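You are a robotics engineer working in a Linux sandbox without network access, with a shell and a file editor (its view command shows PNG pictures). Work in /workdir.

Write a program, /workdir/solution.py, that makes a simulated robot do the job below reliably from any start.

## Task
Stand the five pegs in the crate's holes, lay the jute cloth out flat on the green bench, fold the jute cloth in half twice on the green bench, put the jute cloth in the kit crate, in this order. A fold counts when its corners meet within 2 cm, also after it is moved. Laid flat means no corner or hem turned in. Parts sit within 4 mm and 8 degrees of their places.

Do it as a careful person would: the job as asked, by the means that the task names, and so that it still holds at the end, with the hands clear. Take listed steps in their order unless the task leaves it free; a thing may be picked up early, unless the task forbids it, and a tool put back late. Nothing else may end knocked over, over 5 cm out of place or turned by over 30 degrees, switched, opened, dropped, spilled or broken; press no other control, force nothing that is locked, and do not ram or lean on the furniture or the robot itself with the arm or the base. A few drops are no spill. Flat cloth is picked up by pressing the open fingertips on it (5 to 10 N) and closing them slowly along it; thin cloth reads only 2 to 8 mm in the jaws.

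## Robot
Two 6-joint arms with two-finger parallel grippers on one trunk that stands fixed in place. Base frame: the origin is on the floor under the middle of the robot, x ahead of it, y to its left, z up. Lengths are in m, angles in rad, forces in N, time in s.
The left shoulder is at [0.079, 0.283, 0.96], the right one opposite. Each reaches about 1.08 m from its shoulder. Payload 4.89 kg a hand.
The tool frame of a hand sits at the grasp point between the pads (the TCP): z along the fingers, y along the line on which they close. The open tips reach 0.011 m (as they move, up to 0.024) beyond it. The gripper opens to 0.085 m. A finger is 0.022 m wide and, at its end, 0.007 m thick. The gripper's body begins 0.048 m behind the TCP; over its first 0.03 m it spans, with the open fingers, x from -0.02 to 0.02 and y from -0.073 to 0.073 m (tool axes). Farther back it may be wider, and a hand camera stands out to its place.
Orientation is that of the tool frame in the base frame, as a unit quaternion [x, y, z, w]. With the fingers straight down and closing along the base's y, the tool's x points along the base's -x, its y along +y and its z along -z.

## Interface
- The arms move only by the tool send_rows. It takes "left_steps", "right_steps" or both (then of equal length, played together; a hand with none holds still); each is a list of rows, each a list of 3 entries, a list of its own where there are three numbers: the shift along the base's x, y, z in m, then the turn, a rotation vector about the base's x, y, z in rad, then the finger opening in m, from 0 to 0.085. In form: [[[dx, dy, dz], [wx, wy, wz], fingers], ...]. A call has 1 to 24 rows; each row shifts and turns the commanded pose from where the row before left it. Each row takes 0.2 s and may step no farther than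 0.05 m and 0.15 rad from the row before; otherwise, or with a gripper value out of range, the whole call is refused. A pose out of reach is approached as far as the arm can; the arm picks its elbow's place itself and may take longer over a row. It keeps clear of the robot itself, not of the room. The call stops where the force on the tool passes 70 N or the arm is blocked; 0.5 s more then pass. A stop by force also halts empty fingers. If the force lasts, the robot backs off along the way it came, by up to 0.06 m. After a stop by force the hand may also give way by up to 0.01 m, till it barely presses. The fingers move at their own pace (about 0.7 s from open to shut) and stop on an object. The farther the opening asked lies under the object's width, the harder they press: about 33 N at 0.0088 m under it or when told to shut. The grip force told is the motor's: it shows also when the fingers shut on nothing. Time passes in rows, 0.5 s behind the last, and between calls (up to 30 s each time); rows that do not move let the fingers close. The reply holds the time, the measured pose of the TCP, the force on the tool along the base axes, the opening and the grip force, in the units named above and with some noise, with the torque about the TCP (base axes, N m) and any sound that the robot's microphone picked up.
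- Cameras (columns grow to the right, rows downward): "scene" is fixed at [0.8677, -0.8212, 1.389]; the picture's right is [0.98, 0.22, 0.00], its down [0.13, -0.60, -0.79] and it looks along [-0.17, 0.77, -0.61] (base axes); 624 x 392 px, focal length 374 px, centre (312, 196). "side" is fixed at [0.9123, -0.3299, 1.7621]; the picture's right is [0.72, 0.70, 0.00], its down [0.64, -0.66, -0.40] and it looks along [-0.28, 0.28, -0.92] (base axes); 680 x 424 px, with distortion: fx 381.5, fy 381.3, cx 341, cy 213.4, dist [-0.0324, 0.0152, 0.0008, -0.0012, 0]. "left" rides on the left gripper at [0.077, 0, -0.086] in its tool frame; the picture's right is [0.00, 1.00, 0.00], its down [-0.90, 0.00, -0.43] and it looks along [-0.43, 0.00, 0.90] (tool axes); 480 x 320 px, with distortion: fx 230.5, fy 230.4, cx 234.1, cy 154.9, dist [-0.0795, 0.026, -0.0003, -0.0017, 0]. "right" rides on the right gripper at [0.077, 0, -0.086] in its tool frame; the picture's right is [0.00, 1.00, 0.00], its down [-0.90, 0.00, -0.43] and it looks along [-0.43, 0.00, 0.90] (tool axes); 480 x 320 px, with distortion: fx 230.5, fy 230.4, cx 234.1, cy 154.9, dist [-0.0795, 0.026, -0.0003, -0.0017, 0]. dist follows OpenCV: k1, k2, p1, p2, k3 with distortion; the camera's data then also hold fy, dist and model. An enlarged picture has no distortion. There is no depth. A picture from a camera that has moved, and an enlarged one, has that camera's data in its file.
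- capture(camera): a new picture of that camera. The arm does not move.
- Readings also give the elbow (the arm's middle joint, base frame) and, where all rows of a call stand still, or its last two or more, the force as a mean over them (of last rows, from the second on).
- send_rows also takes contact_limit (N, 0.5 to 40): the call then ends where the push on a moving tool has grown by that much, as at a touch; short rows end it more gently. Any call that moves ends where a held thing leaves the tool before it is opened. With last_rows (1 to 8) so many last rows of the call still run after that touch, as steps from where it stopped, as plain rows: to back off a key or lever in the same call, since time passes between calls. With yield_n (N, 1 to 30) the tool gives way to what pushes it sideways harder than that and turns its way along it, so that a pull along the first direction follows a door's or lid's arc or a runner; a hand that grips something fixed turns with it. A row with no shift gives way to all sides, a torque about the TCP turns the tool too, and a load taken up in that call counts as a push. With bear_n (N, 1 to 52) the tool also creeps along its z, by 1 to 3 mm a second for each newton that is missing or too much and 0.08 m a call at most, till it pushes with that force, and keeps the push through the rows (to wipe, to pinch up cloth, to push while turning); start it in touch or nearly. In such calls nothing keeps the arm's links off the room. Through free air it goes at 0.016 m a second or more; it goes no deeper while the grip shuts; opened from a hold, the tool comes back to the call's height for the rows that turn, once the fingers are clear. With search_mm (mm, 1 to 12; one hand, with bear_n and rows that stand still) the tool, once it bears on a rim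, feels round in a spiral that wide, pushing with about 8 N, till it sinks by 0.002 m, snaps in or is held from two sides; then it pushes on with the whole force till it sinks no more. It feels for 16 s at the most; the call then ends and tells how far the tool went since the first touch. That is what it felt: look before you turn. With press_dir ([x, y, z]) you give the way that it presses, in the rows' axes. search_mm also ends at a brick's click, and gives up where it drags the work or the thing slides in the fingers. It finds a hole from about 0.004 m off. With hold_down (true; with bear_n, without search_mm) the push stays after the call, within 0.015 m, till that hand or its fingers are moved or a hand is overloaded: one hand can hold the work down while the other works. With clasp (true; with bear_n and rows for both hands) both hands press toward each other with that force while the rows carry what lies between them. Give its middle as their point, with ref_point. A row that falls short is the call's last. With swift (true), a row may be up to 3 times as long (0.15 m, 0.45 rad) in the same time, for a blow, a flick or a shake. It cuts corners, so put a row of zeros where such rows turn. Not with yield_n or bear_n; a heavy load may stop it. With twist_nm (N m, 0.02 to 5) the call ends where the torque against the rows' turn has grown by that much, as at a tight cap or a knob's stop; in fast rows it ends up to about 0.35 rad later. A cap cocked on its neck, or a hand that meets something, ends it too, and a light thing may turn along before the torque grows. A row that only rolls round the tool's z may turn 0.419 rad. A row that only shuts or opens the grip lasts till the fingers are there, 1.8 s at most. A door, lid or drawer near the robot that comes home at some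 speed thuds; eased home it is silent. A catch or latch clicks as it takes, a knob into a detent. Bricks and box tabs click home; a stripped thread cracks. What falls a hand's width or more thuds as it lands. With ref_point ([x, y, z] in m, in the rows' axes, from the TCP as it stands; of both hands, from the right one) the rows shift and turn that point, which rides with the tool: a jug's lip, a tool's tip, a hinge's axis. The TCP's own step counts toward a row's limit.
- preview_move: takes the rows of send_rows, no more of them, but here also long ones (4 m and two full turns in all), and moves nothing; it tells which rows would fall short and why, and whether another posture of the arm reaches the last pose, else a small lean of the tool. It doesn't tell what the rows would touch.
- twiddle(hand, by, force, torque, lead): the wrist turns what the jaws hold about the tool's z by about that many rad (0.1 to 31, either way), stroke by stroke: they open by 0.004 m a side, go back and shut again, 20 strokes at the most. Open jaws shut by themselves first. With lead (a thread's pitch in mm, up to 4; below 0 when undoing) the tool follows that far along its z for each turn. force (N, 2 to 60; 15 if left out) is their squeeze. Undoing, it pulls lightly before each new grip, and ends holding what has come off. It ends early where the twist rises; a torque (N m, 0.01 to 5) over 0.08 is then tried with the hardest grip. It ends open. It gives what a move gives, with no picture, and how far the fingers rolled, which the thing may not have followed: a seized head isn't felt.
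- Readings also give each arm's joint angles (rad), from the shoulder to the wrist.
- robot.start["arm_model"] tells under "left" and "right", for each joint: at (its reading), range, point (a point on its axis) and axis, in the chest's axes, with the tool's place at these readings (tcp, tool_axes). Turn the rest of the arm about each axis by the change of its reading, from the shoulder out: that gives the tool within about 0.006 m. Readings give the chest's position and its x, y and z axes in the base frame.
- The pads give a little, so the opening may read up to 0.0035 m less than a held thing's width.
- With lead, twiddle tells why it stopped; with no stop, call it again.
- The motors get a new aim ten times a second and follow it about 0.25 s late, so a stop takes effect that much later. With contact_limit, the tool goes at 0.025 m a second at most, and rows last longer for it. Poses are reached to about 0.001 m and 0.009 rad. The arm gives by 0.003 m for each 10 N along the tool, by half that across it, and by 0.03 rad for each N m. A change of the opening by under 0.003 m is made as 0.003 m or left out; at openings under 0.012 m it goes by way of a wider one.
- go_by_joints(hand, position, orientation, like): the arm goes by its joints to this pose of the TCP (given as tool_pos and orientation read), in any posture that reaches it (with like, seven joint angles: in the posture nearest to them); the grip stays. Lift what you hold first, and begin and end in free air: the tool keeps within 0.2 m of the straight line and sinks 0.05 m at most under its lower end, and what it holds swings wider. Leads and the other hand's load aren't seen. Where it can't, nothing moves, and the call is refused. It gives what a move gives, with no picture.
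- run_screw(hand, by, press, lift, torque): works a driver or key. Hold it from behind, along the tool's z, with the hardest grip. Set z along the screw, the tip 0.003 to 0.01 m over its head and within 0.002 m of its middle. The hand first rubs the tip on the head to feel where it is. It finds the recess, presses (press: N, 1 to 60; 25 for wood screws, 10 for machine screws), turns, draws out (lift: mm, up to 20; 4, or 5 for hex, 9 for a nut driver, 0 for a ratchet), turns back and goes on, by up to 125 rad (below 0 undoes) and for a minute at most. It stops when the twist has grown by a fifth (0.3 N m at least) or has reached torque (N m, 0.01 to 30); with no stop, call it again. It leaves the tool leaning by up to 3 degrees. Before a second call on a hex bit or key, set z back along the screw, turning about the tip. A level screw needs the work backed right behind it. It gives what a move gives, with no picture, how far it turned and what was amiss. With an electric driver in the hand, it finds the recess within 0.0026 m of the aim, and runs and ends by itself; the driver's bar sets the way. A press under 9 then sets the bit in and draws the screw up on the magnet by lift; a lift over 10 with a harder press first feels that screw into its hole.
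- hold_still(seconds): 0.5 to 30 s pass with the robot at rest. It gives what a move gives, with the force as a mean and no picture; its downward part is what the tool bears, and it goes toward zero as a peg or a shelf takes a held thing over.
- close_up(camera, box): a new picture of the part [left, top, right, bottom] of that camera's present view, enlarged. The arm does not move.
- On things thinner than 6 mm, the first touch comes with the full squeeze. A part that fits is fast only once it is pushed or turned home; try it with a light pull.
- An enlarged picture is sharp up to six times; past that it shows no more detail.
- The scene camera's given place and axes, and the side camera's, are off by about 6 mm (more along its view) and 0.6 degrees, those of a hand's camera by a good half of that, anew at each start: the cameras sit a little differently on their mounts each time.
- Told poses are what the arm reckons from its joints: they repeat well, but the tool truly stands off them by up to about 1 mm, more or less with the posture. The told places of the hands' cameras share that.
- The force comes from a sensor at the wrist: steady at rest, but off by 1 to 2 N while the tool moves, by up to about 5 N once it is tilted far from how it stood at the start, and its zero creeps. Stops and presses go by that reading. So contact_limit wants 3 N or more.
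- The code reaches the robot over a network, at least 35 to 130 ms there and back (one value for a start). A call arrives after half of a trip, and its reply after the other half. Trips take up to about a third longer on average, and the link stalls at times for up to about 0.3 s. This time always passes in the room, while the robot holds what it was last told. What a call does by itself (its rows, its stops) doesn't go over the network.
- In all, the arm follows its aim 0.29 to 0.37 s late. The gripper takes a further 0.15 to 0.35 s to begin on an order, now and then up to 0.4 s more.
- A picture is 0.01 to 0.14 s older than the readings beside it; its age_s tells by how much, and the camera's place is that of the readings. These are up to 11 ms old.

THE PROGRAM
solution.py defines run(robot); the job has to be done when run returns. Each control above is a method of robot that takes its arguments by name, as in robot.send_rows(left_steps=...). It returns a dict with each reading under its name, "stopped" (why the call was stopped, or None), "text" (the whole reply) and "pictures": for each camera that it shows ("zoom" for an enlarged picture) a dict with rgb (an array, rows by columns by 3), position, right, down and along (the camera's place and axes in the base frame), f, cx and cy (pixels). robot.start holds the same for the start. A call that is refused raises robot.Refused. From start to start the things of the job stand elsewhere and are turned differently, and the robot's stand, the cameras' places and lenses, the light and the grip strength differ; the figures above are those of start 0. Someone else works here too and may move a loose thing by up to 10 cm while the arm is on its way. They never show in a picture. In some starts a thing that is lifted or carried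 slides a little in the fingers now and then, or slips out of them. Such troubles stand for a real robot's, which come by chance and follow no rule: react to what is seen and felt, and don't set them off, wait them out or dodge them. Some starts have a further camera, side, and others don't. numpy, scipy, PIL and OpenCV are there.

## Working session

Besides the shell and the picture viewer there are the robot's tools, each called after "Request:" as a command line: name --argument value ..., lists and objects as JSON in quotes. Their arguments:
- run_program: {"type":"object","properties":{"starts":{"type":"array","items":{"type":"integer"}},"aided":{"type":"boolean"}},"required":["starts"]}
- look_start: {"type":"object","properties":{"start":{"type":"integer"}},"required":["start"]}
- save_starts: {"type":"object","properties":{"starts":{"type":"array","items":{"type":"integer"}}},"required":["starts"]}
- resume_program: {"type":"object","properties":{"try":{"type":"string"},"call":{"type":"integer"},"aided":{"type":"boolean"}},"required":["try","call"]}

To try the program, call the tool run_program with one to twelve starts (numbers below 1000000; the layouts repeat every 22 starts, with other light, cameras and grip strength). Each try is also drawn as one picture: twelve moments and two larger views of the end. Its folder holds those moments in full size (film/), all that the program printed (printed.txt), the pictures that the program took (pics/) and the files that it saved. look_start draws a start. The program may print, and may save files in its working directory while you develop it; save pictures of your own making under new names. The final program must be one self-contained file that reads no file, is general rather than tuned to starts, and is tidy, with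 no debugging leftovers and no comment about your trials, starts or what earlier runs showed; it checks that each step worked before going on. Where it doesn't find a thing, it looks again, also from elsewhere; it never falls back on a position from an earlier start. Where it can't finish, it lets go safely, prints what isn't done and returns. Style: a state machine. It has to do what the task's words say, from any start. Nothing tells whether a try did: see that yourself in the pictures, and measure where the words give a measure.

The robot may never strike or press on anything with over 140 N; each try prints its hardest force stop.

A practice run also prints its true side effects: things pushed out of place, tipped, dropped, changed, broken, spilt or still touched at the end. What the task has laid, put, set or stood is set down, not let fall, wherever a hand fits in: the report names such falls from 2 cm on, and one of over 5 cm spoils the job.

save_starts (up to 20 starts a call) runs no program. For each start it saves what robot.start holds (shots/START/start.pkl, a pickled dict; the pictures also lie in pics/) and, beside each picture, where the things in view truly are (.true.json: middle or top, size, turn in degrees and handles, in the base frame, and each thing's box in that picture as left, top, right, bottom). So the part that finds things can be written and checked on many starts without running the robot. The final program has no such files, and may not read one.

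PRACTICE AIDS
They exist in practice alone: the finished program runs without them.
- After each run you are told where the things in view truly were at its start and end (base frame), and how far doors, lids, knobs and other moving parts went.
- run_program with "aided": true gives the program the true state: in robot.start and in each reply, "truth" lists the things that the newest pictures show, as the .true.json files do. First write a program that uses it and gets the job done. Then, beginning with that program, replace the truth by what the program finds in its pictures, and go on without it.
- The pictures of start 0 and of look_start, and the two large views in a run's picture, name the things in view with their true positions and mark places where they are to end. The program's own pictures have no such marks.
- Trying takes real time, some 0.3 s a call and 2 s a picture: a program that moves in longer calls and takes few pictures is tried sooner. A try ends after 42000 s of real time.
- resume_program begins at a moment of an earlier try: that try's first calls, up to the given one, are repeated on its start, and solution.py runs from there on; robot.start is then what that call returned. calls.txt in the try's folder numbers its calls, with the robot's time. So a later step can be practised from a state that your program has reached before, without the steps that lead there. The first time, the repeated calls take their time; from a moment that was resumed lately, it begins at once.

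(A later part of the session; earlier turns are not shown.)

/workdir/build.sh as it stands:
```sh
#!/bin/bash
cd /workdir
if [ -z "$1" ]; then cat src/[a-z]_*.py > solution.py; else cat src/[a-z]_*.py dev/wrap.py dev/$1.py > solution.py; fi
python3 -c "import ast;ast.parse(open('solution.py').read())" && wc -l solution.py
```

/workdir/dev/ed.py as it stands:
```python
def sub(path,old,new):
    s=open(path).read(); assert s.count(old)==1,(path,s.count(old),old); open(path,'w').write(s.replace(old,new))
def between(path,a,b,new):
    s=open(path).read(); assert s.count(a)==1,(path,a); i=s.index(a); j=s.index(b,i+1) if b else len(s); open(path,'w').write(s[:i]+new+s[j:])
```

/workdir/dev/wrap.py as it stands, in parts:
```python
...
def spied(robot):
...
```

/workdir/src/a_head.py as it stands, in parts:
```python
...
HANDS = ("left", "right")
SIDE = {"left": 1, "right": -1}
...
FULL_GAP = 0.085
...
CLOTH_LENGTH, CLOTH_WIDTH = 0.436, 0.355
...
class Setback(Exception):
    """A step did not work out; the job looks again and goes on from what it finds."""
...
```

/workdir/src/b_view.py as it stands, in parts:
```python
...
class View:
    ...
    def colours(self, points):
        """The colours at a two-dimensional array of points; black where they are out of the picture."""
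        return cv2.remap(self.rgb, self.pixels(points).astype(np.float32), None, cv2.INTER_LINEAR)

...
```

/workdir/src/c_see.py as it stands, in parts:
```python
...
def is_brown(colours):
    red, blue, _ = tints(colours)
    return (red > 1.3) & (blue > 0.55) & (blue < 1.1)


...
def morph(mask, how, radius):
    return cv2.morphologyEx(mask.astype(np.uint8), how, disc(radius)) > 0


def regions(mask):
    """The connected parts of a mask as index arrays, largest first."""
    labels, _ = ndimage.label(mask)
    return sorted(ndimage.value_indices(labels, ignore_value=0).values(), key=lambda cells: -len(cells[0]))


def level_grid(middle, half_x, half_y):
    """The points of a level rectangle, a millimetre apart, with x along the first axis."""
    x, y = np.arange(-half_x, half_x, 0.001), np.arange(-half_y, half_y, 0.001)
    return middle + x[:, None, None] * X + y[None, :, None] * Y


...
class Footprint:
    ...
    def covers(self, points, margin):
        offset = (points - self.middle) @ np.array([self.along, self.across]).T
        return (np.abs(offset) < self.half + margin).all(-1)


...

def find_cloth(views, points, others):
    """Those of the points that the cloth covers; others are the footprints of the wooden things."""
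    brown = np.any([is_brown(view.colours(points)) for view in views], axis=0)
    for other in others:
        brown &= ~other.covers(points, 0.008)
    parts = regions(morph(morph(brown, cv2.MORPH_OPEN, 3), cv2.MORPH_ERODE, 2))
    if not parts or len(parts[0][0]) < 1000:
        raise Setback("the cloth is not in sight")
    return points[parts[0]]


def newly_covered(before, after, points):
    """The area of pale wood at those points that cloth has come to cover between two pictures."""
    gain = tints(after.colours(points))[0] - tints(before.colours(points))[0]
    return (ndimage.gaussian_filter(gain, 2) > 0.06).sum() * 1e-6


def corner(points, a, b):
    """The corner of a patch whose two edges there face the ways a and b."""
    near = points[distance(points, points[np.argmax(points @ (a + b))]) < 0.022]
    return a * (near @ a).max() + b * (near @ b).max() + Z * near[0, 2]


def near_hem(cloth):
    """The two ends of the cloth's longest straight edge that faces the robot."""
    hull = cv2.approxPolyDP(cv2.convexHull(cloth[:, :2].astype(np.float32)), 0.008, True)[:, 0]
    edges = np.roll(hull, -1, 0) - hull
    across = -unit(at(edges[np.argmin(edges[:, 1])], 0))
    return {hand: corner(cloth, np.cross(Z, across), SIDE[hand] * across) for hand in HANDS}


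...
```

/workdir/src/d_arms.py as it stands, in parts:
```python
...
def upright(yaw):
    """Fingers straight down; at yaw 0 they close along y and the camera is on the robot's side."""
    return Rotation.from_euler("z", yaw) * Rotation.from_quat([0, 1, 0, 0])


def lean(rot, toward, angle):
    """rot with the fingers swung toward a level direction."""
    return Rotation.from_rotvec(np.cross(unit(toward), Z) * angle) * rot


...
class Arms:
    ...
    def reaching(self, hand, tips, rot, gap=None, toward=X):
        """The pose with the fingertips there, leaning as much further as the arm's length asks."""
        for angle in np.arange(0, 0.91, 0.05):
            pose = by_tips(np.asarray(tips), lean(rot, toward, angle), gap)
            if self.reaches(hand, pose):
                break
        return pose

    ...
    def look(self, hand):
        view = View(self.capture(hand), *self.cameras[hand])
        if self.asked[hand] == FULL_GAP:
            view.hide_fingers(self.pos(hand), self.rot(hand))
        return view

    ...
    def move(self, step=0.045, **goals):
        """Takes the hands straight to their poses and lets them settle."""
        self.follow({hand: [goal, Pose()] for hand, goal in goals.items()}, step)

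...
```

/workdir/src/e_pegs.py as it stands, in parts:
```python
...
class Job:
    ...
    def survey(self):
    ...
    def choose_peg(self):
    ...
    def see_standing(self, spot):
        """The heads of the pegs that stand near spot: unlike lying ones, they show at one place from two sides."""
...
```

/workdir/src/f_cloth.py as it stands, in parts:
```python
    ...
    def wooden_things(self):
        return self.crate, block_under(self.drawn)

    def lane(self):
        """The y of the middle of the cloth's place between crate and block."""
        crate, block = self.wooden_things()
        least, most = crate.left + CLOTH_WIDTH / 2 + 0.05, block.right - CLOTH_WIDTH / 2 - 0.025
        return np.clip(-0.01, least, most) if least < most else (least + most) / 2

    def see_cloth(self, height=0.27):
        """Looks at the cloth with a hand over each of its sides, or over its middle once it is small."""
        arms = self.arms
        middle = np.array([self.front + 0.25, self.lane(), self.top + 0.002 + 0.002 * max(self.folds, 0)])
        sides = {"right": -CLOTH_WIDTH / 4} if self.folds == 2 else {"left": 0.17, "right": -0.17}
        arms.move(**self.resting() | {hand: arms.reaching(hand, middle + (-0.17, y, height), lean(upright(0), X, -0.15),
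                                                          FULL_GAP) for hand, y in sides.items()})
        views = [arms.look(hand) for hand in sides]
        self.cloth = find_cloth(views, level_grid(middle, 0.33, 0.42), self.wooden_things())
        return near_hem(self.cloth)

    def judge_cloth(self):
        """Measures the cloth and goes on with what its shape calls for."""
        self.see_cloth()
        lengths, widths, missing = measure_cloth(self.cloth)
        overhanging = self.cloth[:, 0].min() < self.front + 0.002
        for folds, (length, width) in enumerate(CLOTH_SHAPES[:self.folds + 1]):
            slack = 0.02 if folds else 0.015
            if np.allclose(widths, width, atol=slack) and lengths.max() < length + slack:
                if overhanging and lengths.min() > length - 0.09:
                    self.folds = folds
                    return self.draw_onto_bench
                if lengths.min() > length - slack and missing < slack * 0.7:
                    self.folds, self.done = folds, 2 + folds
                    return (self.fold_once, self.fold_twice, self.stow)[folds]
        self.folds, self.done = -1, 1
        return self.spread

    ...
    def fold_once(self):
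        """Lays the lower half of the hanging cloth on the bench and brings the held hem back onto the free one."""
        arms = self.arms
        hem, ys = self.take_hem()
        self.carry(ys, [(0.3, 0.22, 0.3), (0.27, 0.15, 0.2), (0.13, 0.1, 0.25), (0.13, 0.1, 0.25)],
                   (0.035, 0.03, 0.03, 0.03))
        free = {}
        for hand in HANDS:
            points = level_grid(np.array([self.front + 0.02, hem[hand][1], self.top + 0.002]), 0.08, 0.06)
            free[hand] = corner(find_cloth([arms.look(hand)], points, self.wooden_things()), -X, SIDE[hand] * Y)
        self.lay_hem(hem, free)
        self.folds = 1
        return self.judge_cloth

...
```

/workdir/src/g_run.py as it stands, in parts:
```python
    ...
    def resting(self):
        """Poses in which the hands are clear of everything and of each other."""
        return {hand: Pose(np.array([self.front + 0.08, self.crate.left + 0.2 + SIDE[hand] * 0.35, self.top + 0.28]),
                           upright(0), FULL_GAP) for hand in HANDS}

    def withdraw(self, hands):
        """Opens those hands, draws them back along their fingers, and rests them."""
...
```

View /workdir/pics/s252.png

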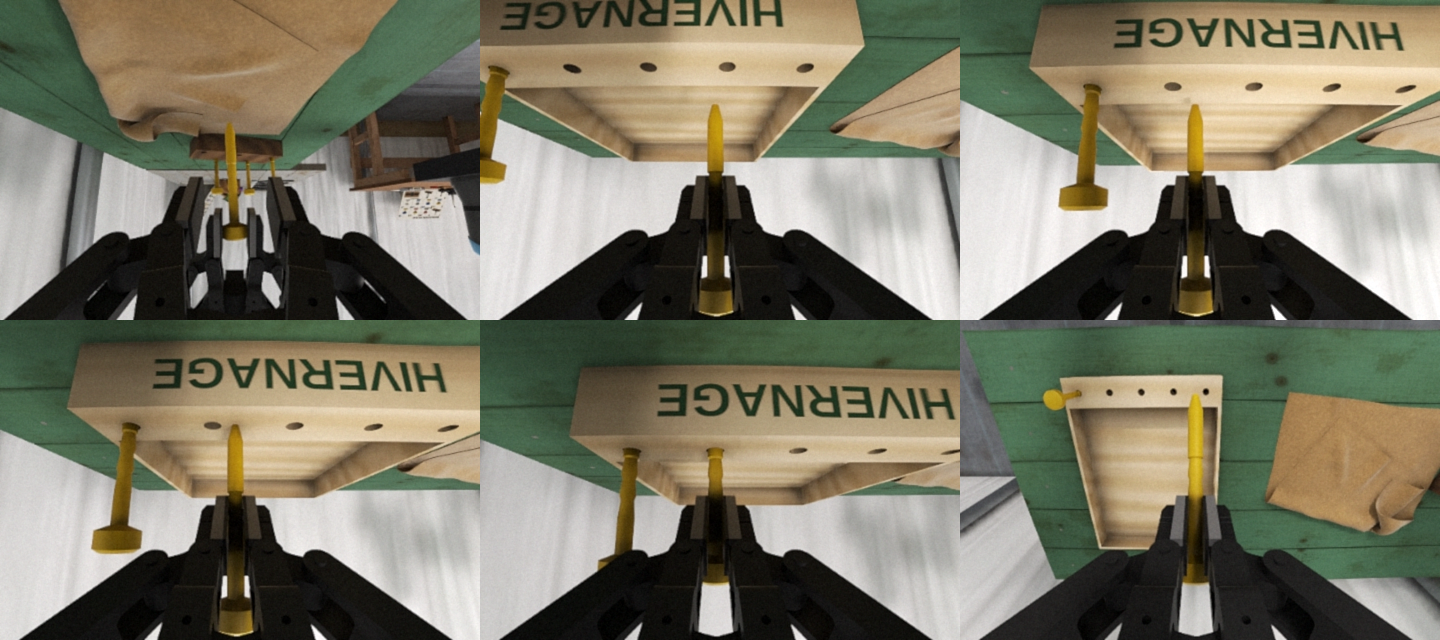

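```bash
cd /workdir && python3 - <<'E'
import sys; sys.path.insert(0,'dev')
from ed import *
between('src/c_see.py','def find_cloth(','def newly_covered','''def find_cloth(views, points, others, least):
    """Those of the points that the cloth covers, apart from the other footprints; None if under the least area."""
    brown = np.any([is_brown(view.colours(points)) for view in views], axis=0)
    for other in others:
        brown &= ~other.covers(points, 0.008)
    parts = regions(morph(morph(brown, cv2.MORPH_OPEN, 3), cv2.MORPH_ERODE, 2))
    return points[parts[0]] if parts and len(parts[0][0]) * 1e-6 > least else None


''')
between('src/f_cloth.py','    def see_cloth(','    def judge_cloth','''    def see_cloth(self, height=0.27):
        """Looks at the cloth with a hand over each of its sides, or over its middle once it is small.

        Where it does not show from there, both hands look from higher up and wider apart.
        """
        arms, rot = self.arms, lean(upright(0), X, -0.15)
        middle = np.array([self.front + 0.25, self.lane(), self.top + 0.002 + 0.002 * max(self.folds, 0)])
        close = {"right": -CLOTH_WIDTH / 4} if self.folds == 2 else {"left": 0.17, "right": -0.17}
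        for x, ys, z in ((-0.17, close, height), (-0.1, {"left": 0.28, "right": -0.28}, 0.34)):
            arms.move(**self.resting() | {hand: arms.reaching(hand, middle + (x, y, z), rot, FULL_GAP)
                                          for hand, y in ys.items()})
            views = [arms.look(hand) for hand in ys]
            self.cloth = find_cloth(views, level_grid(middle, 0.33, 0.42), self.wooden_things(), 0.012)
            if self.cloth is not None:
                return near_hem(self.cloth)
        raise Setback("the cloth is not in sight")

''')
sub('src/f_cloth.py','''            free[hand] = corner(find_cloth([arms.look(hand)], points, self.wooden_things()), -X, SIDE[hand] * Y)
''','''            patch = find_cloth([arms.look(hand)], points, self.wooden_things(), 0.001)
            if patch is None:
                raise Setback("the cloth's free hem is not in sight")
            free[hand] = corner(patch, -X, SIDE[hand] * Y)
''')
E
cat > dev/r_look2.py <<'E'
def run(robot):
    global find_cloth
    job,spy=spied(robot); A=job.arms
    job.survey(); job.choose_peg(); job.drawn=job.see_standing(job.block_spot)
    print('first',{h:np.round(p,3) for h,p in job.see_cloth().items()},len(job.cloth))
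    real=find_cloth; n=[0]
    def fake(*a):
        n[0]+=1
        return None if n[0]==1 else real(*a)
    find_cloth=fake
    print('second',{h:np.round(p,3) for h,p in job.see_cloth().items()},len(job.cloth))
    find_cloth=real
    job.withdraw(HANDS)
E
./build.sh r_look2
```

```text
1290 solution.py
```

Request:
run_program --starts '[1,8,20]' --aided true

```text
start 1: the program ran to its end; ended at 35 s after 39 calls; force stops 0; side effects: none; picture: runs/082_start1/film.png
truly, at the start (base frame, m): ground peg middle [0.729, 0.13, 0.798], turned -68.0 degrees; ground peg middle [0.744, 0.188, 0.798], turned -68.0 degrees; ground peg middle [0.796, 0.157, 0.798], turned -68.0 degrees; ground peg middle [0.811, 0.215, 0.798], turned -68.0 degrees; ground peg middle [0.863, 0.184, 0.798], turned -68.0 degrees; jute cloth middle [0.834, -0.111, 0.743], its own corners [[0.655, 0.008, 0.741], [0.742, -0.325, 0.742], [0.747, -0.22, 0.742], [0.814, -0.041, 0.744]], 56% lying open; green bench top [0.91, -0.11, 0.74], turned -90.0 degrees; kit crate top [0.889, -0.47, 0.745], turned -90.0 degrees
truly, at the end (base frame, m): ground peg middle [0.729, 0.13, 0.798], turned -68.0 degrees; ground peg middle [0.744, 0.188, 0.798], turned -68.0 degrees; ground peg middle [0.796, 0.157, 0.798], turned -68.0 degrees; ground peg middle [0.811, 0.215, 0.798], turned -68.0 degrees; ground peg middle [0.863, 0.184, 0.798], turned -68.0 degrees; jute cloth middle [0.834, -0.111, 0.743], its own corners [[0.655, 0.008, 0.741], [0.742, -0.325, 0.742], [0.747, -0.22, 0.742], [0.814, -0.041, 0.744]], 56% lying open; green bench top [0.91, -0.11, 0.74], turned -90.0 degrees; kit crate top [0.889, -0.47, 0.745], turned -90.0 degrees; peg block middle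 [0.787, 0.182, 0.757], turned -68.0 degrees; kit crate middle [0.87, -0.47, 0.76], turned -90.0 degrees
first {'left': array([0.657, 0.01 , 0.741]), 'right': array([ 0.742, -0.324,  0.741])} 78289
second {'left': array([0.657, 0.01 , 0.741]), 'right': array([ 0.742, -0.324,  0.741])} 82837

start 8: the program ran to its end; ended at 33 s after 39 calls; force stops 0; side effects: none; picture: runs/082_start8/film.png
truly, at the start (base frame, m): ground peg middle [0.704, 0.307, 0.798], turned -78.0 degrees; ground peg middle [0.729, 0.361, 0.798], turned -78.0 degrees; ground peg middle [0.774, 0.322, 0.798], turned -78.0 degrees; ground peg middle [0.799, 0.377, 0.798], turned -78.0 degrees; ground peg middle [0.844, 0.337, 0.798], turned -78.0 degrees; jute cloth middle [0.816, 0.126, 0.743], its own corners [[0.658, 0.272, 0.741], [0.693, -0.07, 0.742], [0.714, 0.032, 0.742], [0.806, 0.196, 0.743]], 55% lying open; green bench top [0.86, 0.09, 0.74], turned -90.0 degrees; kit crate top [0.839, -0.27, 0.745], turned -90.0 degrees; peg block middle [0.77, 0.348, 0.757], turned -78.0 degrees; kit crate middle [0.82, -0.27, 0.76], turned -90.0 degrees
truly, at the end (base frame, m): ground peg middle [0.704, 0.307, 0.798], turned -78.0 degrees; ground peg middle [0.729, 0.361, 0.798], turned -78.0 degrees; ground peg middle [0.774, 0.322, 0.798], turned -78.0 degrees; ground peg middle [0.799, 0.377, 0.798], turned -78.0 degrees; ground peg middle [0.844, 0.337, 0.798], turned -78.0 degrees; jute cloth middle [0.816, 0.126, 0.743], its own corners [[0.658, 0.272, 0.741], [0.693, -0.07, 0.742], [0.714, 0.032, 0.742], [0.806, 0.196, 0.743]], 55% lying open; green bench top [0.86, 0.09, 0.74], turned -90.0 degrees; kit crate top [0.839, -0.27, 0.745], turned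 -90.0 degrees; peg block middle [0.77, 0.348, 0.757], turned -78.0 degrees; kit crate middle [0.82, -0.27, 0.76], turned -90.0 degrees
first {'left': array([0.662, 0.271, 0.741]), 'right': array([ 0.696, -0.072,  0.741])} 78402
second {'left': array([0.662, 0.271, 0.741]), 'right': array([ 0.696, -0.072,  0.741])} 79059

start 20: the program ran to its end; ended at 30 s after 39 calls; force stops 0; side effects: none; picture: runs/082_start20/film.png
truly, at the start (base frame, m): ground peg middle [0.648, 0.292, 0.798], turned -87.0 degrees; ground peg middle [0.681, 0.341, 0.798], turned -87.0 degrees; ground peg middle [0.719, 0.295, 0.798], turned -87.0 degrees; ground peg middle [0.753, 0.344, 0.798], turned -87.0 degrees; ground peg middle [0.791, 0.298, 0.798], turned -87.0 degrees; jute cloth middle [0.81, -0.019, 0.744], its own corners [[0.655, 0.131, 0.741], [0.682, -0.213, 0.742], [0.706, -0.11, 0.742], [0.804, 0.05, 0.743]], 55% lying open; green bench top [0.86, -0.01, 0.74], turned -90.0 degrees; kit crate top [0.839, -0.37, 0.745], turned -90.0 degrees; peg block middle [0.72, 0.321, 0.757], turned -87.0 degrees; kit crate middle [0.82, -0.37, 0.76], turned -90.0 degrees
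truly, at the end (base frame, m): ground peg middle [0.648, 0.292, 0.798], turned -87.0 degrees; ground peg middle [0.681, 0.341, 0.798], turned -87.0 degrees; ground peg middle [0.719, 0.295, 0.798], turned -87.0 degrees; ground peg middle [0.753, 0.344, 0.798], turned -87.0 degrees; ground peg middle [0.791, 0.298, 0.798], turned -87.0 degrees; jute cloth middle [0.81, -0.019, 0.744], its own corners [[0.655, 0.131, 0.741], [0.682, -0.213, 0.742], [0.706, -0.11, 0.742], [0.804, 0.05, 0.743]], 55% lying open; green bench top [0.86, -0.01, 0.74], turned -90.0 degrees; kit crate top [0.839, -0.37, 0.745], turned -90.0 degrees; peg block middle [0.72, 0.321, 0.757], turned -87.0 degrees; kit crate middle [0.82, -0.37, 0.76], turned -90.0 degrees
first {'left': array([0.655, 0.132, 0.741]), 'right': array([ 0.681, -0.212,  0.741])} 73540
second {'left': array([0.655, 0.133, 0.741]), 'right': array([ 0.681, -0.212,  0.741])} 71894
```

```bash
cd /workdir && ./build.sh && awk 'length>120' solution.py; rm -rf src_bak_083; cp -r src src_bak_083; md5sum solution.py
```

```text
1226 solution.py
aa2a7cd84f49af0e7f9500251e9ea770  solution.py
```

Request:
run_program --starts '[254,255,256,257,258,259,260,261,262,263,264,265]'

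```text
start 254: the program ran to its end; ended at 420 s after 257 calls; force stops 0; side effects: none; picture: runs/083_start254/film.png
truly, at the start (base frame, m): ground peg middle [0.817, 0.242, 0.798], turned -97.0 degrees; ground peg middle [0.859, 0.285, 0.798], turned -97.0 degrees; ground peg middle [0.889, 0.233, 0.798], turned -97.0 degrees; ground peg middle [0.931, 0.276, 0.798], turned -97.0 degrees; ground peg middle [0.96, 0.224, 0.798], turned -97.0 degrees; jute cloth middle [0.861, -0.03, 0.743], its own corners [[0.694, 0.107, 0.741], [0.747, -0.233, 0.742], [0.763, -0.129, 0.742], [0.847, 0.04, 0.743]], 55% lying open; green bench top [0.86, -0.01, 0.74], turned -90.0 degrees; kit crate top [0.839, -0.37, 0.745], turned -90.0 degrees; peg block middle [0.894, 0.259, 0.757], turned -97.0 degrees; kit crate middle [0.82, -0.37, 0.76], turned -90.0 degrees
truly, at the end (base frame, m): ground peg middle [0.676, -0.465, 0.798], turned 98.0 degrees; ground peg middle [0.675, -0.322, 0.798], turned 93.0 degrees; ground peg middle [0.677, -0.417, 0.798], turned 98.0 degrees; ground peg middle [0.675, -0.273, 0.798], turned 106.0 degrees; ground peg middle [0.677, -0.37, 0.798], turned 96.0 degrees; jute cloth middle [0.828, -0.365, 0.75], its own corners [[0.738, -0.463, 0.752], [0.73, -0.456, 0.746], [0.73, -0.453, 0.748], [0.733, -0.454, 0.751]], 26% lying open; green bench top [0.86, -0.01, 0.74], turned -90.0 degrees; kit crate top [0.838, -0.369, 0.745], turned -90.0 degrees; kit crate middle [0.819, -0.369, 0.76], turned -90.0 degrees; peg block middle [0.894, 0.259, 0.757], turned -97.0 degrees
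draw_peg: the left hand lost its hold

start 255: the program ran to its end; ended at 427 s after 256 calls; force stops 0; side effects: none; picture: runs/083_start255/film.png
truly, at the start (base frame, m): ground peg middle [0.676, 0.286, 0.798], turned -95.0 degrees; ground peg middle [0.717, 0.33, 0.798], turned -95.0 degrees; ground peg middle [0.748, 0.279, 0.798], turned -95.0 degrees; ground peg middle [0.788, 0.324, 0.798], turned -95.0 degrees; ground peg middle [0.82, 0.273, 0.798], turned -95.0 degrees; jute cloth middle [0.822, -0.031, 0.743], its own corners [[0.682, 0.133, 0.741], [0.675, -0.211, 0.742], [0.708, -0.111, 0.742], [0.823, 0.039, 0.743]], 55% lying open; green bench top [0.86, -0.01, 0.74], turned -90.0 degrees; kit crate top [0.839, -0.37, 0.745], turned -90.0 degrees; peg block middle [0.752, 0.306, 0.757], turned -95.0 degrees; kit crate middle [0.82, -0.37, 0.76], turned -90.0 degrees
truly, at the end (base frame, m): ground peg middle [0.675, -0.37, 0.798], turned 109.0 degrees; ground peg middle [0.675, -0.273, 0.798], turned 97.0 degrees; ground peg middle [0.674, -0.418, 0.798], turned 105.0 degrees; ground peg middle [0.675, -0.322, 0.798], turned 107.0 degrees; ground peg middle [0.675, -0.466, 0.798], turned 99.0 degrees; jute cloth middle [0.837, -0.373, 0.75], its own corners [[0.738, -0.46, 0.754], [0.735, -0.46, 0.746], [0.736, -0.459, 0.748], [0.735, -0.455, 0.749]], 25% lying open; green bench top [0.86, -0.01, 0.74], turned -90.0 degrees; kit crate top [0.838, -0.37, 0.745], turned -90.0 degrees; kit crate middle [0.818, -0.37, 0.76], turned -90.0 degrees; peg block middle [0.752, 0.305, 0.757], turned -95.0 degrees
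draw_peg: the left hand lost its hold

start 256: the program ran to its end; ended at 418 s after 241 calls; force stops 0; side effects: none; picture: runs/083_start256/film.png
truly, at the start (base frame, m): ground peg middle [0.74, 0.243, 0.798], turned -95.0 degrees; ground peg middle [0.78, 0.288, 0.798], turned -95.0 degrees; ground peg middle [0.812, 0.237, 0.798], turned -95.0 degrees; ground peg middle [0.852, 0.282, 0.798], turned -95.0 degrees; ground peg middle [0.884, 0.231, 0.798], turned -95.0 degrees; jute cloth middle [0.746, -0.001, 0.743], its own corners [[0.603, 0.159, 0.741], [0.603, -0.185, 0.742], [0.635, -0.084, 0.742], [0.745, 0.069, 0.743]], 54% lying open; green bench top [0.86, -0.01, 0.74], turned -90.0 degrees; kit crate top [0.839, -0.37, 0.745], turned -90.0 degrees; peg block middle [0.816, 0.264, 0.757], turned -95.0 degrees
truly, at the end (base frame, m): ground peg middle [0.676, -0.371, 0.798], turned 101.0 degrees; ground peg middle [0.676, -0.274, 0.798], turned 97.0 degrees; ground peg middle [0.677, -0.465, 0.798], turned 105.0 degrees; ground peg middle [0.677, -0.322, 0.798], turned 98.0 degrees; ground peg middle [0.675, -0.418, 0.798], turned 100.0 degrees; jute cloth middle [0.84, -0.371, 0.754], its own corners [[0.745, -0.464, 0.753], [0.742, -0.461, 0.746], [0.743, -0.459, 0.748], [0.744, -0.457, 0.749]], 24% lying open; green bench top [0.86, -0.01, 0.74], turned -90.0 degrees; kit crate top [0.838, -0.37, 0.745], turned -90.0 degrees; kit crate middle [0.819, -0.37, 0.76], turned -90.0 degrees; peg block middle [0.816, 0.264, 0.757], turned -95.0 degrees

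start 257: the program ran to its end; ended at 413 s after 241 calls; force stops 0; side effects: none; picture: runs/083_start257/film.png
truly, at the start (base frame, m): ground peg middle [0.672, 0.214, 0.798], turned -54.0 degrees; ground peg middle [0.673, 0.274, 0.798], turned -54.0 degrees; ground peg middle [0.73, 0.256, 0.798], turned -54.0 degrees; ground peg middle [0.731, 0.316, 0.798], turned -54.0 degrees; ground peg middle [0.789, 0.298, 0.798], turned -54.0 degrees; jute cloth middle [0.811, 0.038, 0.744], its own corners [[0.633, 0.159, 0.741], [0.718, -0.175, 0.742], [0.724, -0.069, 0.742], [0.791, 0.107, 0.743]], 56% lying open; green bench top [0.86, -0.01, 0.74], turned -90.0 degrees; kit crate top [0.839, -0.37, 0.745], turned -90.0 degrees; peg block middle [0.716, 0.279, 0.757], turned -54.0 degrees; kit crate middle [0.82, -0.37, 0.76], turned -90.0 degrees
truly, at the end (base frame, m): ground peg middle [0.674, -0.468, 0.798], turned 144.0 degrees; ground peg middle [0.673, -0.323, 0.798], turned 133.0 degrees; ground peg middle [0.674, -0.419, 0.798], turned 134.0 degrees; ground peg middle [0.674, -0.275, 0.798], turned 135.0 degrees; ground peg middle [0.673, -0.371, 0.798], turned 135.0 degrees; jute cloth middle [0.825, -0.368, 0.749], its own corners [[0.737, -0.466, 0.754], [0.729, -0.464, 0.746], [0.729, -0.462, 0.748], [0.737, -0.462, 0.749]], 26% lying open; green bench top [0.86, -0.01, 0.74], turned -90.0 degrees; kit crate top [0.837, -0.371, 0.745], turned -90.0 degrees; kit crate middle [0.817, -0.371, 0.76], turned -90.0 degrees; peg block middle [0.716, 0.279, 0.757], turned -54.0 degrees

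start 258: the program ran to its end; ended at 408 s after 242 calls; force stops 0; side effects: none; picture: runs/083_start258/film.png
truly, at the start (base frame, m): ground peg middle [0.802, 0.238, 0.798], turned -88.0 degrees; ground peg middle [0.836, 0.287, 0.798], turned -88.0 degrees; ground peg middle [0.874, 0.241, 0.798], turned -88.0 degrees; ground peg middle [0.908, 0.29, 0.798], turned -88.0 degrees; ground peg middle [0.946, 0.244, 0.798], turned -88.0 degrees; jute cloth middle [0.839, -0.001, 0.743], its own corners [[0.734, 0.187, 0.741], [0.658, -0.149, 0.742], [0.712, -0.057, 0.742], [0.854, 0.068, 0.743]], 56% lying open; green bench top [0.86, -0.01, 0.74], turned -90.0 degrees; kit crate top [0.839, -0.37, 0.745], turned -90.0 degrees; kit crate middle [0.82, -0.37, 0.76], turned -90.0 degrees; peg block middle [0.875, 0.268, 0.757], turned -88.0 degrees
truly, at the end (base frame, m): ground peg middle [0.676, -0.467, 0.798], turned 106.0 degrees; ground peg middle [0.676, -0.321, 0.798], turned 104.0 degrees; ground peg middle [0.676, -0.421, 0.798], turned 105.0 degrees; ground peg middle [0.677, -0.274, 0.798], turned 105.0 degrees; ground peg middle [0.677, -0.37, 0.798], turned 105.0 degrees; jute cloth middle [0.834, -0.375, 0.752], its own corners [[0.742, -0.467, 0.754], [0.737, -0.467, 0.746], [0.738, -0.468, 0.748], [0.743, -0.46, 0.75]], 25% lying open; green bench top [0.86, -0.01, 0.74], turned -90.0 degrees; kit crate top [0.838, -0.371, 0.745], turned -90.0 degrees; kit crate middle [0.819, -0.371, 0.76], turned -90.0 degrees; peg block middle [0.875, 0.268, 0.757], turned -88.0 degrees

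start 259: the program ran to its end; ended at 413 s after 241 calls; force stops 0; side effects: none; picture: runs/083_start259/film.png
truly, at the start (base frame, m): ground peg middle [0.707, 0.3, 0.798], turned -76.0 degrees; ground peg middle [0.73, 0.355, 0.798], turned -76.0 degrees; ground peg middle [0.776, 0.317, 0.798], turned -76.0 degrees; ground peg middle [0.8, 0.373, 0.798], turned -76.0 degrees; ground peg middle [0.846, 0.335, 0.798], turned -76.0 degrees; jute cloth middle [0.798, 0.032, 0.743], its own corners [[0.654, 0.192, 0.741], [0.655, -0.152, 0.742], [0.686, -0.051, 0.742], [0.797, 0.102, 0.743]], 55% lying open; green bench top [0.86, 0.04, 0.74], turned -90.0 degrees; kit crate top [0.839, -0.32, 0.745], turned -90.0 degrees; kit crate middle [0.82, -0.32, 0.76], turned -90.0 degrees; peg block middle [0.771, 0.344, 0.757], turned -76.0 degrees
truly, at the end (base frame, m): ground peg middle [0.674, -0.416, 0.798], turned 114.0 degrees; ground peg middle [0.676, -0.272, 0.798], turned 109.0 degrees; ground peg middle [0.676, -0.368, 0.798], turned 111.0 degrees; ground peg middle [0.673, -0.224, 0.798], turned 108.0 degrees; ground peg middle [0.673, -0.32, 0.798], turned 110.0 degrees; jute cloth middle [0.827, -0.316, 0.75], its own corners [[0.752, -0.416, 0.752], [0.735, -0.415, 0.746], [0.736, -0.413, 0.748], [0.736, -0.41, 0.749]], 25% lying open; green bench top [0.86, 0.04, 0.74], turned -90.0 degrees; kit crate top [0.837, -0.32, 0.745], turned -90.0 degrees; kit crate middle [0.817, -0.32, 0.76], turned -90.0 degrees; peg block middle [0.771, 0.344, 0.757], turned -76.0 degrees

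start 260: the program ran to its end; ended at 411 s after 241 calls; force stops 0; side effects: none; picture: runs/083_start260/film.png
truly, at the start (base frame, m): ground peg middle [0.823, 0.242, 0.798], turned -76.0 degrees; ground peg middle [0.846, 0.297, 0.798], turned -76.0 degrees; ground peg middle [0.893, 0.259, 0.798], turned -76.0 degrees; ground peg middle [0.916, 0.314, 0.798], turned -76.0 degrees; ground peg middle [0.963, 0.276, 0.798], turned -76.0 degrees; jute cloth middle [0.827, 0.007, 0.744], its own corners [[0.655, 0.137, 0.741], [0.723, -0.2, 0.742], [0.734, -0.096, 0.742], [0.808, 0.076, 0.743]], 55% lying open; green bench top [0.86, -0.01, 0.74], turned -90.0 degrees; kit crate top [0.839, -0.37, 0.745], turned -90.0 degrees; kit crate middle [0.82, -0.37, 0.76], turned -90.0 degrees; peg block middle [0.888, 0.285, 0.757], turned -76.0 degrees
truly, at the end (base frame, m): ground peg middle [0.675, -0.466, 0.798], turned 117.0 degrees; ground peg middle [0.675, -0.371, 0.798], turned 112.0 degrees; ground peg middle [0.675, -0.419, 0.798], turned 114.0 degrees; ground peg middle [0.676, -0.273, 0.798], turned 110.0 degrees; ground peg middle [0.675, -0.322, 0.798], turned 111.0 degrees; jute cloth middle [0.84, -0.377, 0.75], its own corners [[0.736, -0.457, 0.752], [0.738, -0.46, 0.746], [0.735, -0.459, 0.747], [0.732, -0.454, 0.748]], 26% lying open; green bench top [0.86, -0.01, 0.74], turned -90.0 degrees; kit crate top [0.838, -0.371, 0.745], turned -90.0 degrees; kit crate middle [0.818, -0.371, 0.76], turned -90.0 degrees; peg block middle [0.888, 0.285, 0.757], turned -76.0 degrees

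start 261: the program ran to its end; ended at 425 s after 241 calls; force stops 0; side effects: none; picture: runs/083_start261/film.png
truly, at the start (base frame, m): ground peg middle [0.79, 0.254, 0.798], turned -107.0 degrees; ground peg middle [0.839, 0.29, 0.798], turned -107.0 degrees; ground peg middle [0.859, 0.233, 0.798], turned -107.0 degrees; ground peg middle [0.908, 0.268, 0.798], turned -107.0 degrees; ground peg middle [0.928, 0.212, 0.798], turned -107.0 degrees; jute cloth middle [0.829, 0.016, 0.744], its own corners [[0.701, 0.188, 0.741], [0.671, -0.155, 0.742], [0.71, -0.058, 0.742], [0.833, 0.085, 0.743]], 55% lying open; green bench top [0.86, -0.01, 0.74], turned -90.0 degrees; kit crate top [0.839, -0.37, 0.745], turned -90.0 degrees; kit crate middle [0.82, -0.37, 0.76], turned -90.0 degrees
truly, at the end (base frame, m): ground peg middle [0.678, -0.37, 0.798], turned 81.0 degrees; ground peg middle [0.677, -0.273, 0.798], turned 80.0 degrees; ground peg middle [0.678, -0.467, 0.798], turned 86.0 degrees; ground peg middle [0.677, -0.322, 0.798], turned 82.0 degrees; ground peg middle [0.676, -0.418, 0.798], turned 86.0 degrees; jute cloth middle [0.841, -0.368, 0.75], its own corners [[0.745, -0.458, 0.753], [0.739, -0.453, 0.746], [0.74, -0.451, 0.748], [0.739, -0.457, 0.749]], 26% lying open; green bench top [0.86, -0.01, 0.74], turned -90.0 degrees; kit crate top [0.839, -0.37, 0.745], turned -90.0 degrees; kit crate middle [0.82, -0.37, 0.76], turned -90.0 degrees; peg block middle [0.868, 0.258, 0.757], turned -107.0 degrees

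start 262: the program ran to its end; ended at 421 s after 241 calls; force stops 0; side effects: none; picture: runs/083_start262/film.png
truly, at the start (base frame, m): ground peg middle [0.648, 0.292, 0.798], turned -87.0 degrees; ground peg middle [0.681, 0.341, 0.798], turned -87.0 degrees; ground peg middle [0.719, 0.295, 0.798], turned -87.0 degrees; ground peg middle [0.753, 0.344, 0.798], turned -87.0 degrees; ground peg middle [0.791, 0.298, 0.798], turned -87.0 degrees; jute cloth middle [0.81, -0.019, 0.744], its own corners [[0.655, 0.131, 0.741], [0.682, -0.213, 0.742], [0.706, -0.11, 0.742], [0.804, 0.05, 0.743]], 55% lying open; green bench top [0.86, -0.01, 0.74], turned -90.0 degrees; kit crate top [0.839, -0.37, 0.745], turned -90.0 degrees; peg block middle [0.72, 0.321, 0.757], turned -87.0 degrees; kit crate middle [0.82, -0.37, 0.76], turned -90.0 degrees
truly, at the end (base frame, m): ground peg middle [0.676, -0.369, 0.798], turned 106.0 degrees; ground peg middle [0.676, -0.273, 0.798], turned 101.0 degrees; ground peg middle [0.675, -0.419, 0.798], turned 104.0 degrees; ground peg middle [0.677, -0.322, 0.798], turned 101.0 degrees; ground peg middle [0.675, -0.466, 0.798], turned 104.0 degrees; jute cloth middle [0.836, -0.373, 0.75], its own corners [[0.739, -0.463, 0.754], [0.738, -0.465, 0.746], [0.739, -0.465, 0.748], [0.739, -0.459, 0.749]], 26% lying open; green bench top [0.86, -0.01, 0.74], turned -90.0 degrees; kit crate top [0.838, -0.37, 0.745], turned -90.0 degrees; kit crate middle [0.818, -0.37, 0.76], turned -90.0 degrees; peg block middle [0.72, 0.321, 0.757], turned -87.0 degrees

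start 263: the program ran to its end; ended at 411 s after 241 calls; force stops 0; side effects: none; picture: runs/083_start263/film.png
truly, at the start (base frame, m): ground peg middle [0.624, 0.374, 0.798], turned -95.0 degrees; ground peg middle [0.663, 0.419, 0.798], turned -95.0 degrees; ground peg middle [0.695, 0.368, 0.798], turned -95.0 degrees; ground peg middle [0.735, 0.413, 0.798], turned -95.0 degrees; ground peg middle [0.767, 0.362, 0.798], turned -95.0 degrees; jute cloth middle [0.831, 0.135, 0.744], its own corners [[0.669, 0.278, 0.741], [0.71, -0.063, 0.742], [0.73, 0.039, 0.742], [0.821, 0.203, 0.743]], 55% lying open; green bench top [0.86, 0.09, 0.74], turned -90.0 degrees; kit crate top [0.839, -0.27, 0.745], turned -90.0 degrees; peg block middle [0.699, 0.395, 0.757], turned -95.0 degrees; kit crate middle [0.82, -0.27, 0.76], turned -90.0 degrees
truly, at the end (base frame, m): ground peg middle [0.677, -0.221, 0.798], turned 90.0 degrees; ground peg middle [0.676, -0.174, 0.798], turned 85.0 degrees; ground peg middle [0.674, -0.319, 0.798], turned 90.0 degrees; ground peg middle [0.675, -0.271, 0.798], turned 85.0 degrees; ground peg middle [0.675, -0.365, 0.798], turned 91.0 degrees; jute cloth middle [0.833, -0.268, 0.75], its own corners [[0.742, -0.363, 0.754], [0.732, -0.361, 0.746], [0.735, -0.36, 0.748], [0.741, -0.353, 0.749]], 26% lying open; green bench top [0.86, 0.09, 0.74], turned -90.0 degrees; kit crate top [0.838, -0.27, 0.745], turned -90.0 degrees; kit crate middle [0.818, -0.27, 0.76], turned -90.0 degrees; peg block middle [0.699, 0.395, 0.757], turned -95.0 degrees

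start 264: the program ran to its end; ended at 429 s after 241 calls; force stops 0; side effects: none; picture: runs/083_start264/film.png
truly, at the start (base frame, m): ground peg middle [0.67, 0.26, 0.798], turned -82.0 degrees; ground peg middle [0.699, 0.313, 0.798], turned -82.0 degrees; ground peg middle [0.741, 0.27, 0.798], turned -82.0 degrees; ground peg middle [0.77, 0.323, 0.798], turned -82.0 degrees; ground peg middle [0.812, 0.28, 0.798], turned -82.0 degrees; jute cloth middle [0.791, -0.028, 0.743], its own corners [[0.688, 0.161, 0.741], [0.61, -0.175, 0.742], [0.663, -0.083, 0.742], [0.806, 0.04, 0.743]], 56% lying open; green bench top [0.86, -0.01, 0.74], turned -90.0 degrees; kit crate top [0.839, -0.37, 0.745], turned -90.0 degrees; peg block middle [0.739, 0.297, 0.757], turned -82.0 degrees; kit crate middle [0.82, -0.37, 0.76], turned -90.0 degrees
truly, at the end (base frame, m): ground peg middle [0.677, -0.37, 0.798], turned 106.0 degrees; ground peg middle [0.676, -0.274, 0.798], turned 105.0 degrees; ground peg middle [0.676, -0.466, 0.798], turned 105.0 degrees; ground peg middle [0.676, -0.322, 0.798], turned 106.0 degrees; ground peg middle [0.677, -0.418, 0.798], turned 105.0 degrees; jute cloth middle [0.834, -0.364, 0.75], its own corners [[0.737, -0.458, 0.753], [0.731, -0.45, 0.746], [0.733, -0.448, 0.748], [0.737, -0.454, 0.748]], 26% lying open; green bench top [0.86, -0.01, 0.74], turned -90.0 degrees; kit crate top [0.839, -0.37, 0.745], turned -90.0 degrees; kit crate middle [0.819, -0.37, 0.76], turned -90.0 degrees; peg block middle [0.739, 0.297, 0.757], turned -82.0 degrees

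start 265: the program ran to its end; ended at 467 s after 259 calls; force stops 0; side effects: none; picture: runs/083_start265/film.png
truly, at the start (base frame, m): ground peg middle [0.729, 0.13, 0.798], turned -68.0 degrees; ground peg middle [0.744, 0.188, 0.798], turned -68.0 degrees; ground peg middle [0.796, 0.157, 0.798], turned -68.0 degrees; ground peg middle [0.811, 0.215, 0.798], turned -68.0 degrees; ground peg middle [0.863, 0.184, 0.798], turned -68.0 degrees; jute cloth middle [0.834, -0.111, 0.743], its own corners [[0.655, 0.008, 0.741], [0.742, -0.325, 0.742], [0.747, -0.22, 0.742], [0.814, -0.041, 0.744]], 56% lying open; green bench top [0.91, -0.11, 0.74], turned -90.0 degrees; kit crate top [0.889, -0.47, 0.745], turned -90.0 degrees; kit crate middle [0.87, -0.47, 0.76], turned -90.0 degrees
truly, at the end (base frame, m): ground peg middle [0.723, -0.566, 0.798], turned 135.0 degrees; ground peg middle [0.722, -0.422, 0.798], turned 132.0 degrees; ground peg middle [0.722, -0.518, 0.798], turned 133.0 degrees; ground peg middle [0.725, -0.374, 0.798], turned 130.0 degrees; ground peg middle [0.723, -0.47, 0.798], turned 131.0 degrees; jute cloth middle [0.879, -0.465, 0.75], its own corners [[0.791, -0.564, 0.753], [0.783, -0.559, 0.746], [0.783, -0.554, 0.748], [0.792, -0.562, 0.746]], 26% lying open; green bench top [0.91, -0.11, 0.74], turned -90.0 degrees; kit crate top [0.886, -0.47, 0.745], turned -90.0 degrees; kit crate middle [0.866, -0.47, 0.76], turned -90.0 degrees; peg block middle [0.787, 0.182, 0.757], turned -68.0 degrees
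```

View /workdir/runs/083_start259/film.png

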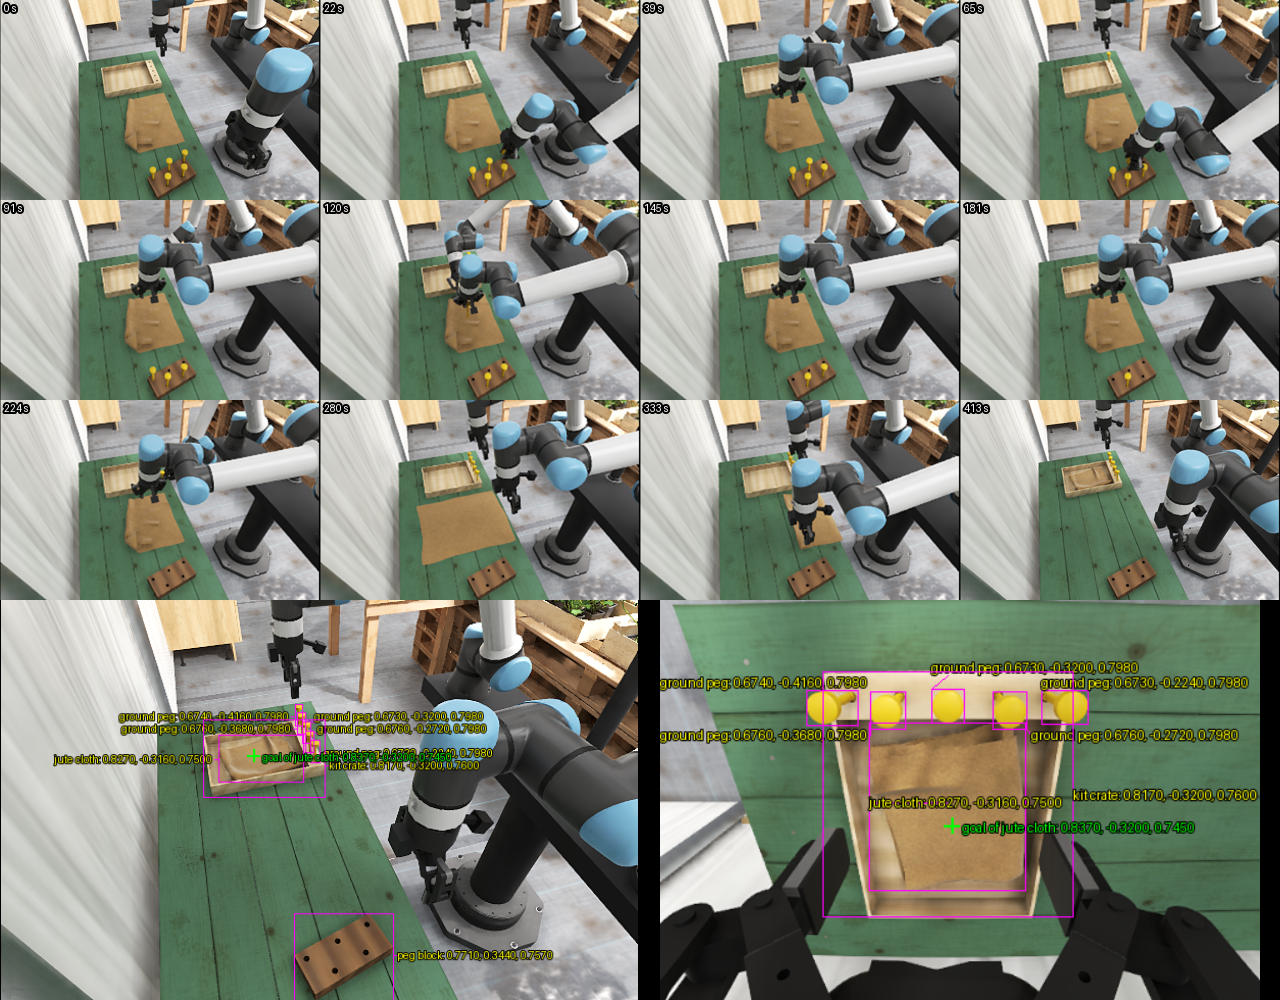

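```bash
cd /workdir; cat dev/slips.py; grep -l "lost its hold" runs/*/printed.txt | while read f; do echo $f $(grep "lost its hold" $f | head -2); done; for s in 254 255; do ls runs/083_start$s/pics/*.png | xargs -n1 basename | sed 's/.png//;s/_left/L/;s/_right/R/' | tr '\n' ' '; echo; done; cat dev/cs.py
```

```text
import json,glob,numpy as np,collections
G=collections.Counter()
for f in sorted(glob.glob('runs/*/log.jsonl')):
    pr=open(f[:-9]+'printed.txt').read()
    if 'FAULT' in pr or 'DROP' in pr: continue
    try: L=[json.loads(l) for l in open(f)]
    except: continue
    last=None; tp={}
    for i,j in enumerate(L):
        if j.get('tag')=='take_peg' and 'gaps' in j: tp=j
        if j.get('tag')=='draw_peg' and 'gaps' in j:
            last=j; G[round(j['gaps'][0],4)]+=1
        if j.get('tag') in('pass_peg','draw_peg','set_peg') and 'setback' in j and last:
            print(f[5:-10],j['tag'],j['setback'],last['gaps'][0],round(j['t']-last['t'],1),j['t'],tp.get('peg',[''])[0],[o[:60] for o in L[i-1].get('odd',[])],[p for p in last.get('pegs',[]) if p[2]>0.82])
print(sorted(G.items()))
runs/020_start2/printed.txt pass_peg: the left hand lost its hold
runs/021_start0/printed.txt draw_peg: the left hand lost its hold
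runs/032_start58/printed.txt fold_twice: the left hand lost its hold
runs/032_start68/printed.txt pass_peg: the left hand lost its hold
runs/033_start76/printed.txt fold_twice the left hand lost its hold
runs/064_start72/printed.txt pass_peg: the left hand lost its hold
runs/073_start22/printed.txt pass_peg: the left hand lost its hold spread: the left hand lost its hold
runs/073_start23/printed.txt pass_peg: the left hand lost its hold spread: the right hand lost its hold
runs/073_start24/printed.txt set_peg: the right hand lost its hold spread: the left hand lost its hold
runs/073_start25/printed.txt set_peg: the right hand lost its hold fold_once: the right hand lost its hold
runs/073_start26/printed.txt set_peg: the right hand lost its hold fold_once: the left hand lost its hold
runs/073_start27/printed.txt set_peg: the right hand lost its hold fold_twice: the left hand lost its hold
runs/073_start28/printed.txt pass_peg: the left hand lost its hold fold_twice: the right hand lost its hold
runs/073_start29/printed.txt pass_peg: the left hand lost its hold fold_twice: the left hand lost its hold
runs/073_start30/printed.txt set_peg: the right hand lost its hold
runs/073_start31/printed.txt pass_peg: the left hand lost its hold
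runs/073_start32/printed.txt set_peg: the right hand lost its hold stow: the right hand lost its hold
runs/073_start33/printed.txt pass_peg: the left hand lost its hold fold_once: the left hand lost its hold
runs/074_start13/printed.txt fold_once: the right hand lost its hold
runs/074_start2/printed.txt spread: the left hand lost its hold
runs/074_start20/printed.txt fold_once: the left hand lost its hold
runs/074_start22/printed.txt fold_once: the left hand lost its hold
runs/074_start25/printed.txt fold_twice: the right hand lost its hold
runs/074_start27/printed.txt spread: the left hand lost its hold
runs/074_start28/printed.txt spread: the left hand lost its hold
runs/074_start3/printed.txt spread: the right hand lost its hold
runs/074_start35/printed.txt stow: the right hand lost its hold
runs/074_start5/printed.txt spread: the left hand lost its hold
runs/074_start6/printed.txt spread: the right hand lost its hold
runs/078_start233/printed.txt pass_peg: the left hand lost its hold
runs/079_start108/printed.txt pass_peg: the left hand lost its hold pass_peg: the left hand lost its hold
runs/079_start61/printed.txt pass_peg: the left hand lost its hold
runs/083_start254/printed.txt draw_peg: the left hand lost its hold
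runs/083_start255/printed.txt draw_peg: the left hand lost its hold
000L 000R 000_scene 000_side 002L 003R 005L 006R 008L 009R 012R 014R 015R 017R 020R 022L 024L 026L 033L 034R 042R 044R 047R 055R 058L 060L 062L 069L 070R 078R 080R 084R 091R 094L 096L 098L 105L 106R 113R 115R 119R 126R 129L 131L 133L 139L 140R 147R 150R 153R 160R 162L 164L 167L 177R 179L 181L 183L 189L 190R 197R 199R 203R 209R 212L 213R 220L 221R 231L 232R 238L 239R 246L 247R 251L 252R 258L 259R 275R 280R 285R 288R 298R 
000L 000R 000_scene 000_side 002L 003R 005L 006R 008L 009R 012R 014R 015R 017R 020R 022L 024L 026L 033L 034R 042R 044R 047R 055R 058L 060L 062L 069L 070R 078R 080R 084R 091R 094L 096L 098L 109R 111L 114L 116L 122L 123R 130R 133R 136R 143R 146L 148L 150L 156L 157R 164R 166R 170R 176R 179L 181L 183L 189L 190R 196R 199R 202R 209R 211L 212R 218L 219R 229L 230R 236L 237R 244L 245R 250L 251R 256L 257R 273R 278R 284R 286R 296R 
"""corner offsets per stage: pairs (3 from 0, 2 from 1), and for the quarter the near pair from the far pair"""
import sys,json,glob,os,numpy as np
from itertools import combinations
for d in sorted(sum([glob.glob(f'/workdir/runs/{a}*') for a in sys.argv[1:]],[])):
    out=[]
    for l in open(d+'/log.jsonl'):
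        e=json.loads(l); t=e.get('tag')
        if e.get('setback'): out.append('!'+t)
        elif t in('judge_cloth','check_crate') and e.get('C'):
            C=np.array(e['C'])*1000; o=e['open']; sp=max(np.linalg.norm(a-b) for a,b in combinations(C,2))
            if t=='check_crate': out.append('END %d'%sp)
            elif sp<80: out.append('Q%d[%+d%+d]'%(sp,*((C[0]+C[3]-C[1]-C[2])/2)[:2])+'(%d %d %d %d %d)'%tuple(np.array(e['sizes'])*1000))
            elif np.linalg.norm(C[0]-C[3])<50: out.append('[%+d%+d|%+d%+d]'%(*(C[0]-C[3])[:2],*(C[1]-C[2])[:2]))
            else: out.append(e['next'][:4])
            if t=='judge_cloth' and e['next'] in('spread','draw_onto_bench') and out[-1][0] in '[Q': out.append(e['next'][:4])
    print(os.path.basename(d),' '.join(out))
```

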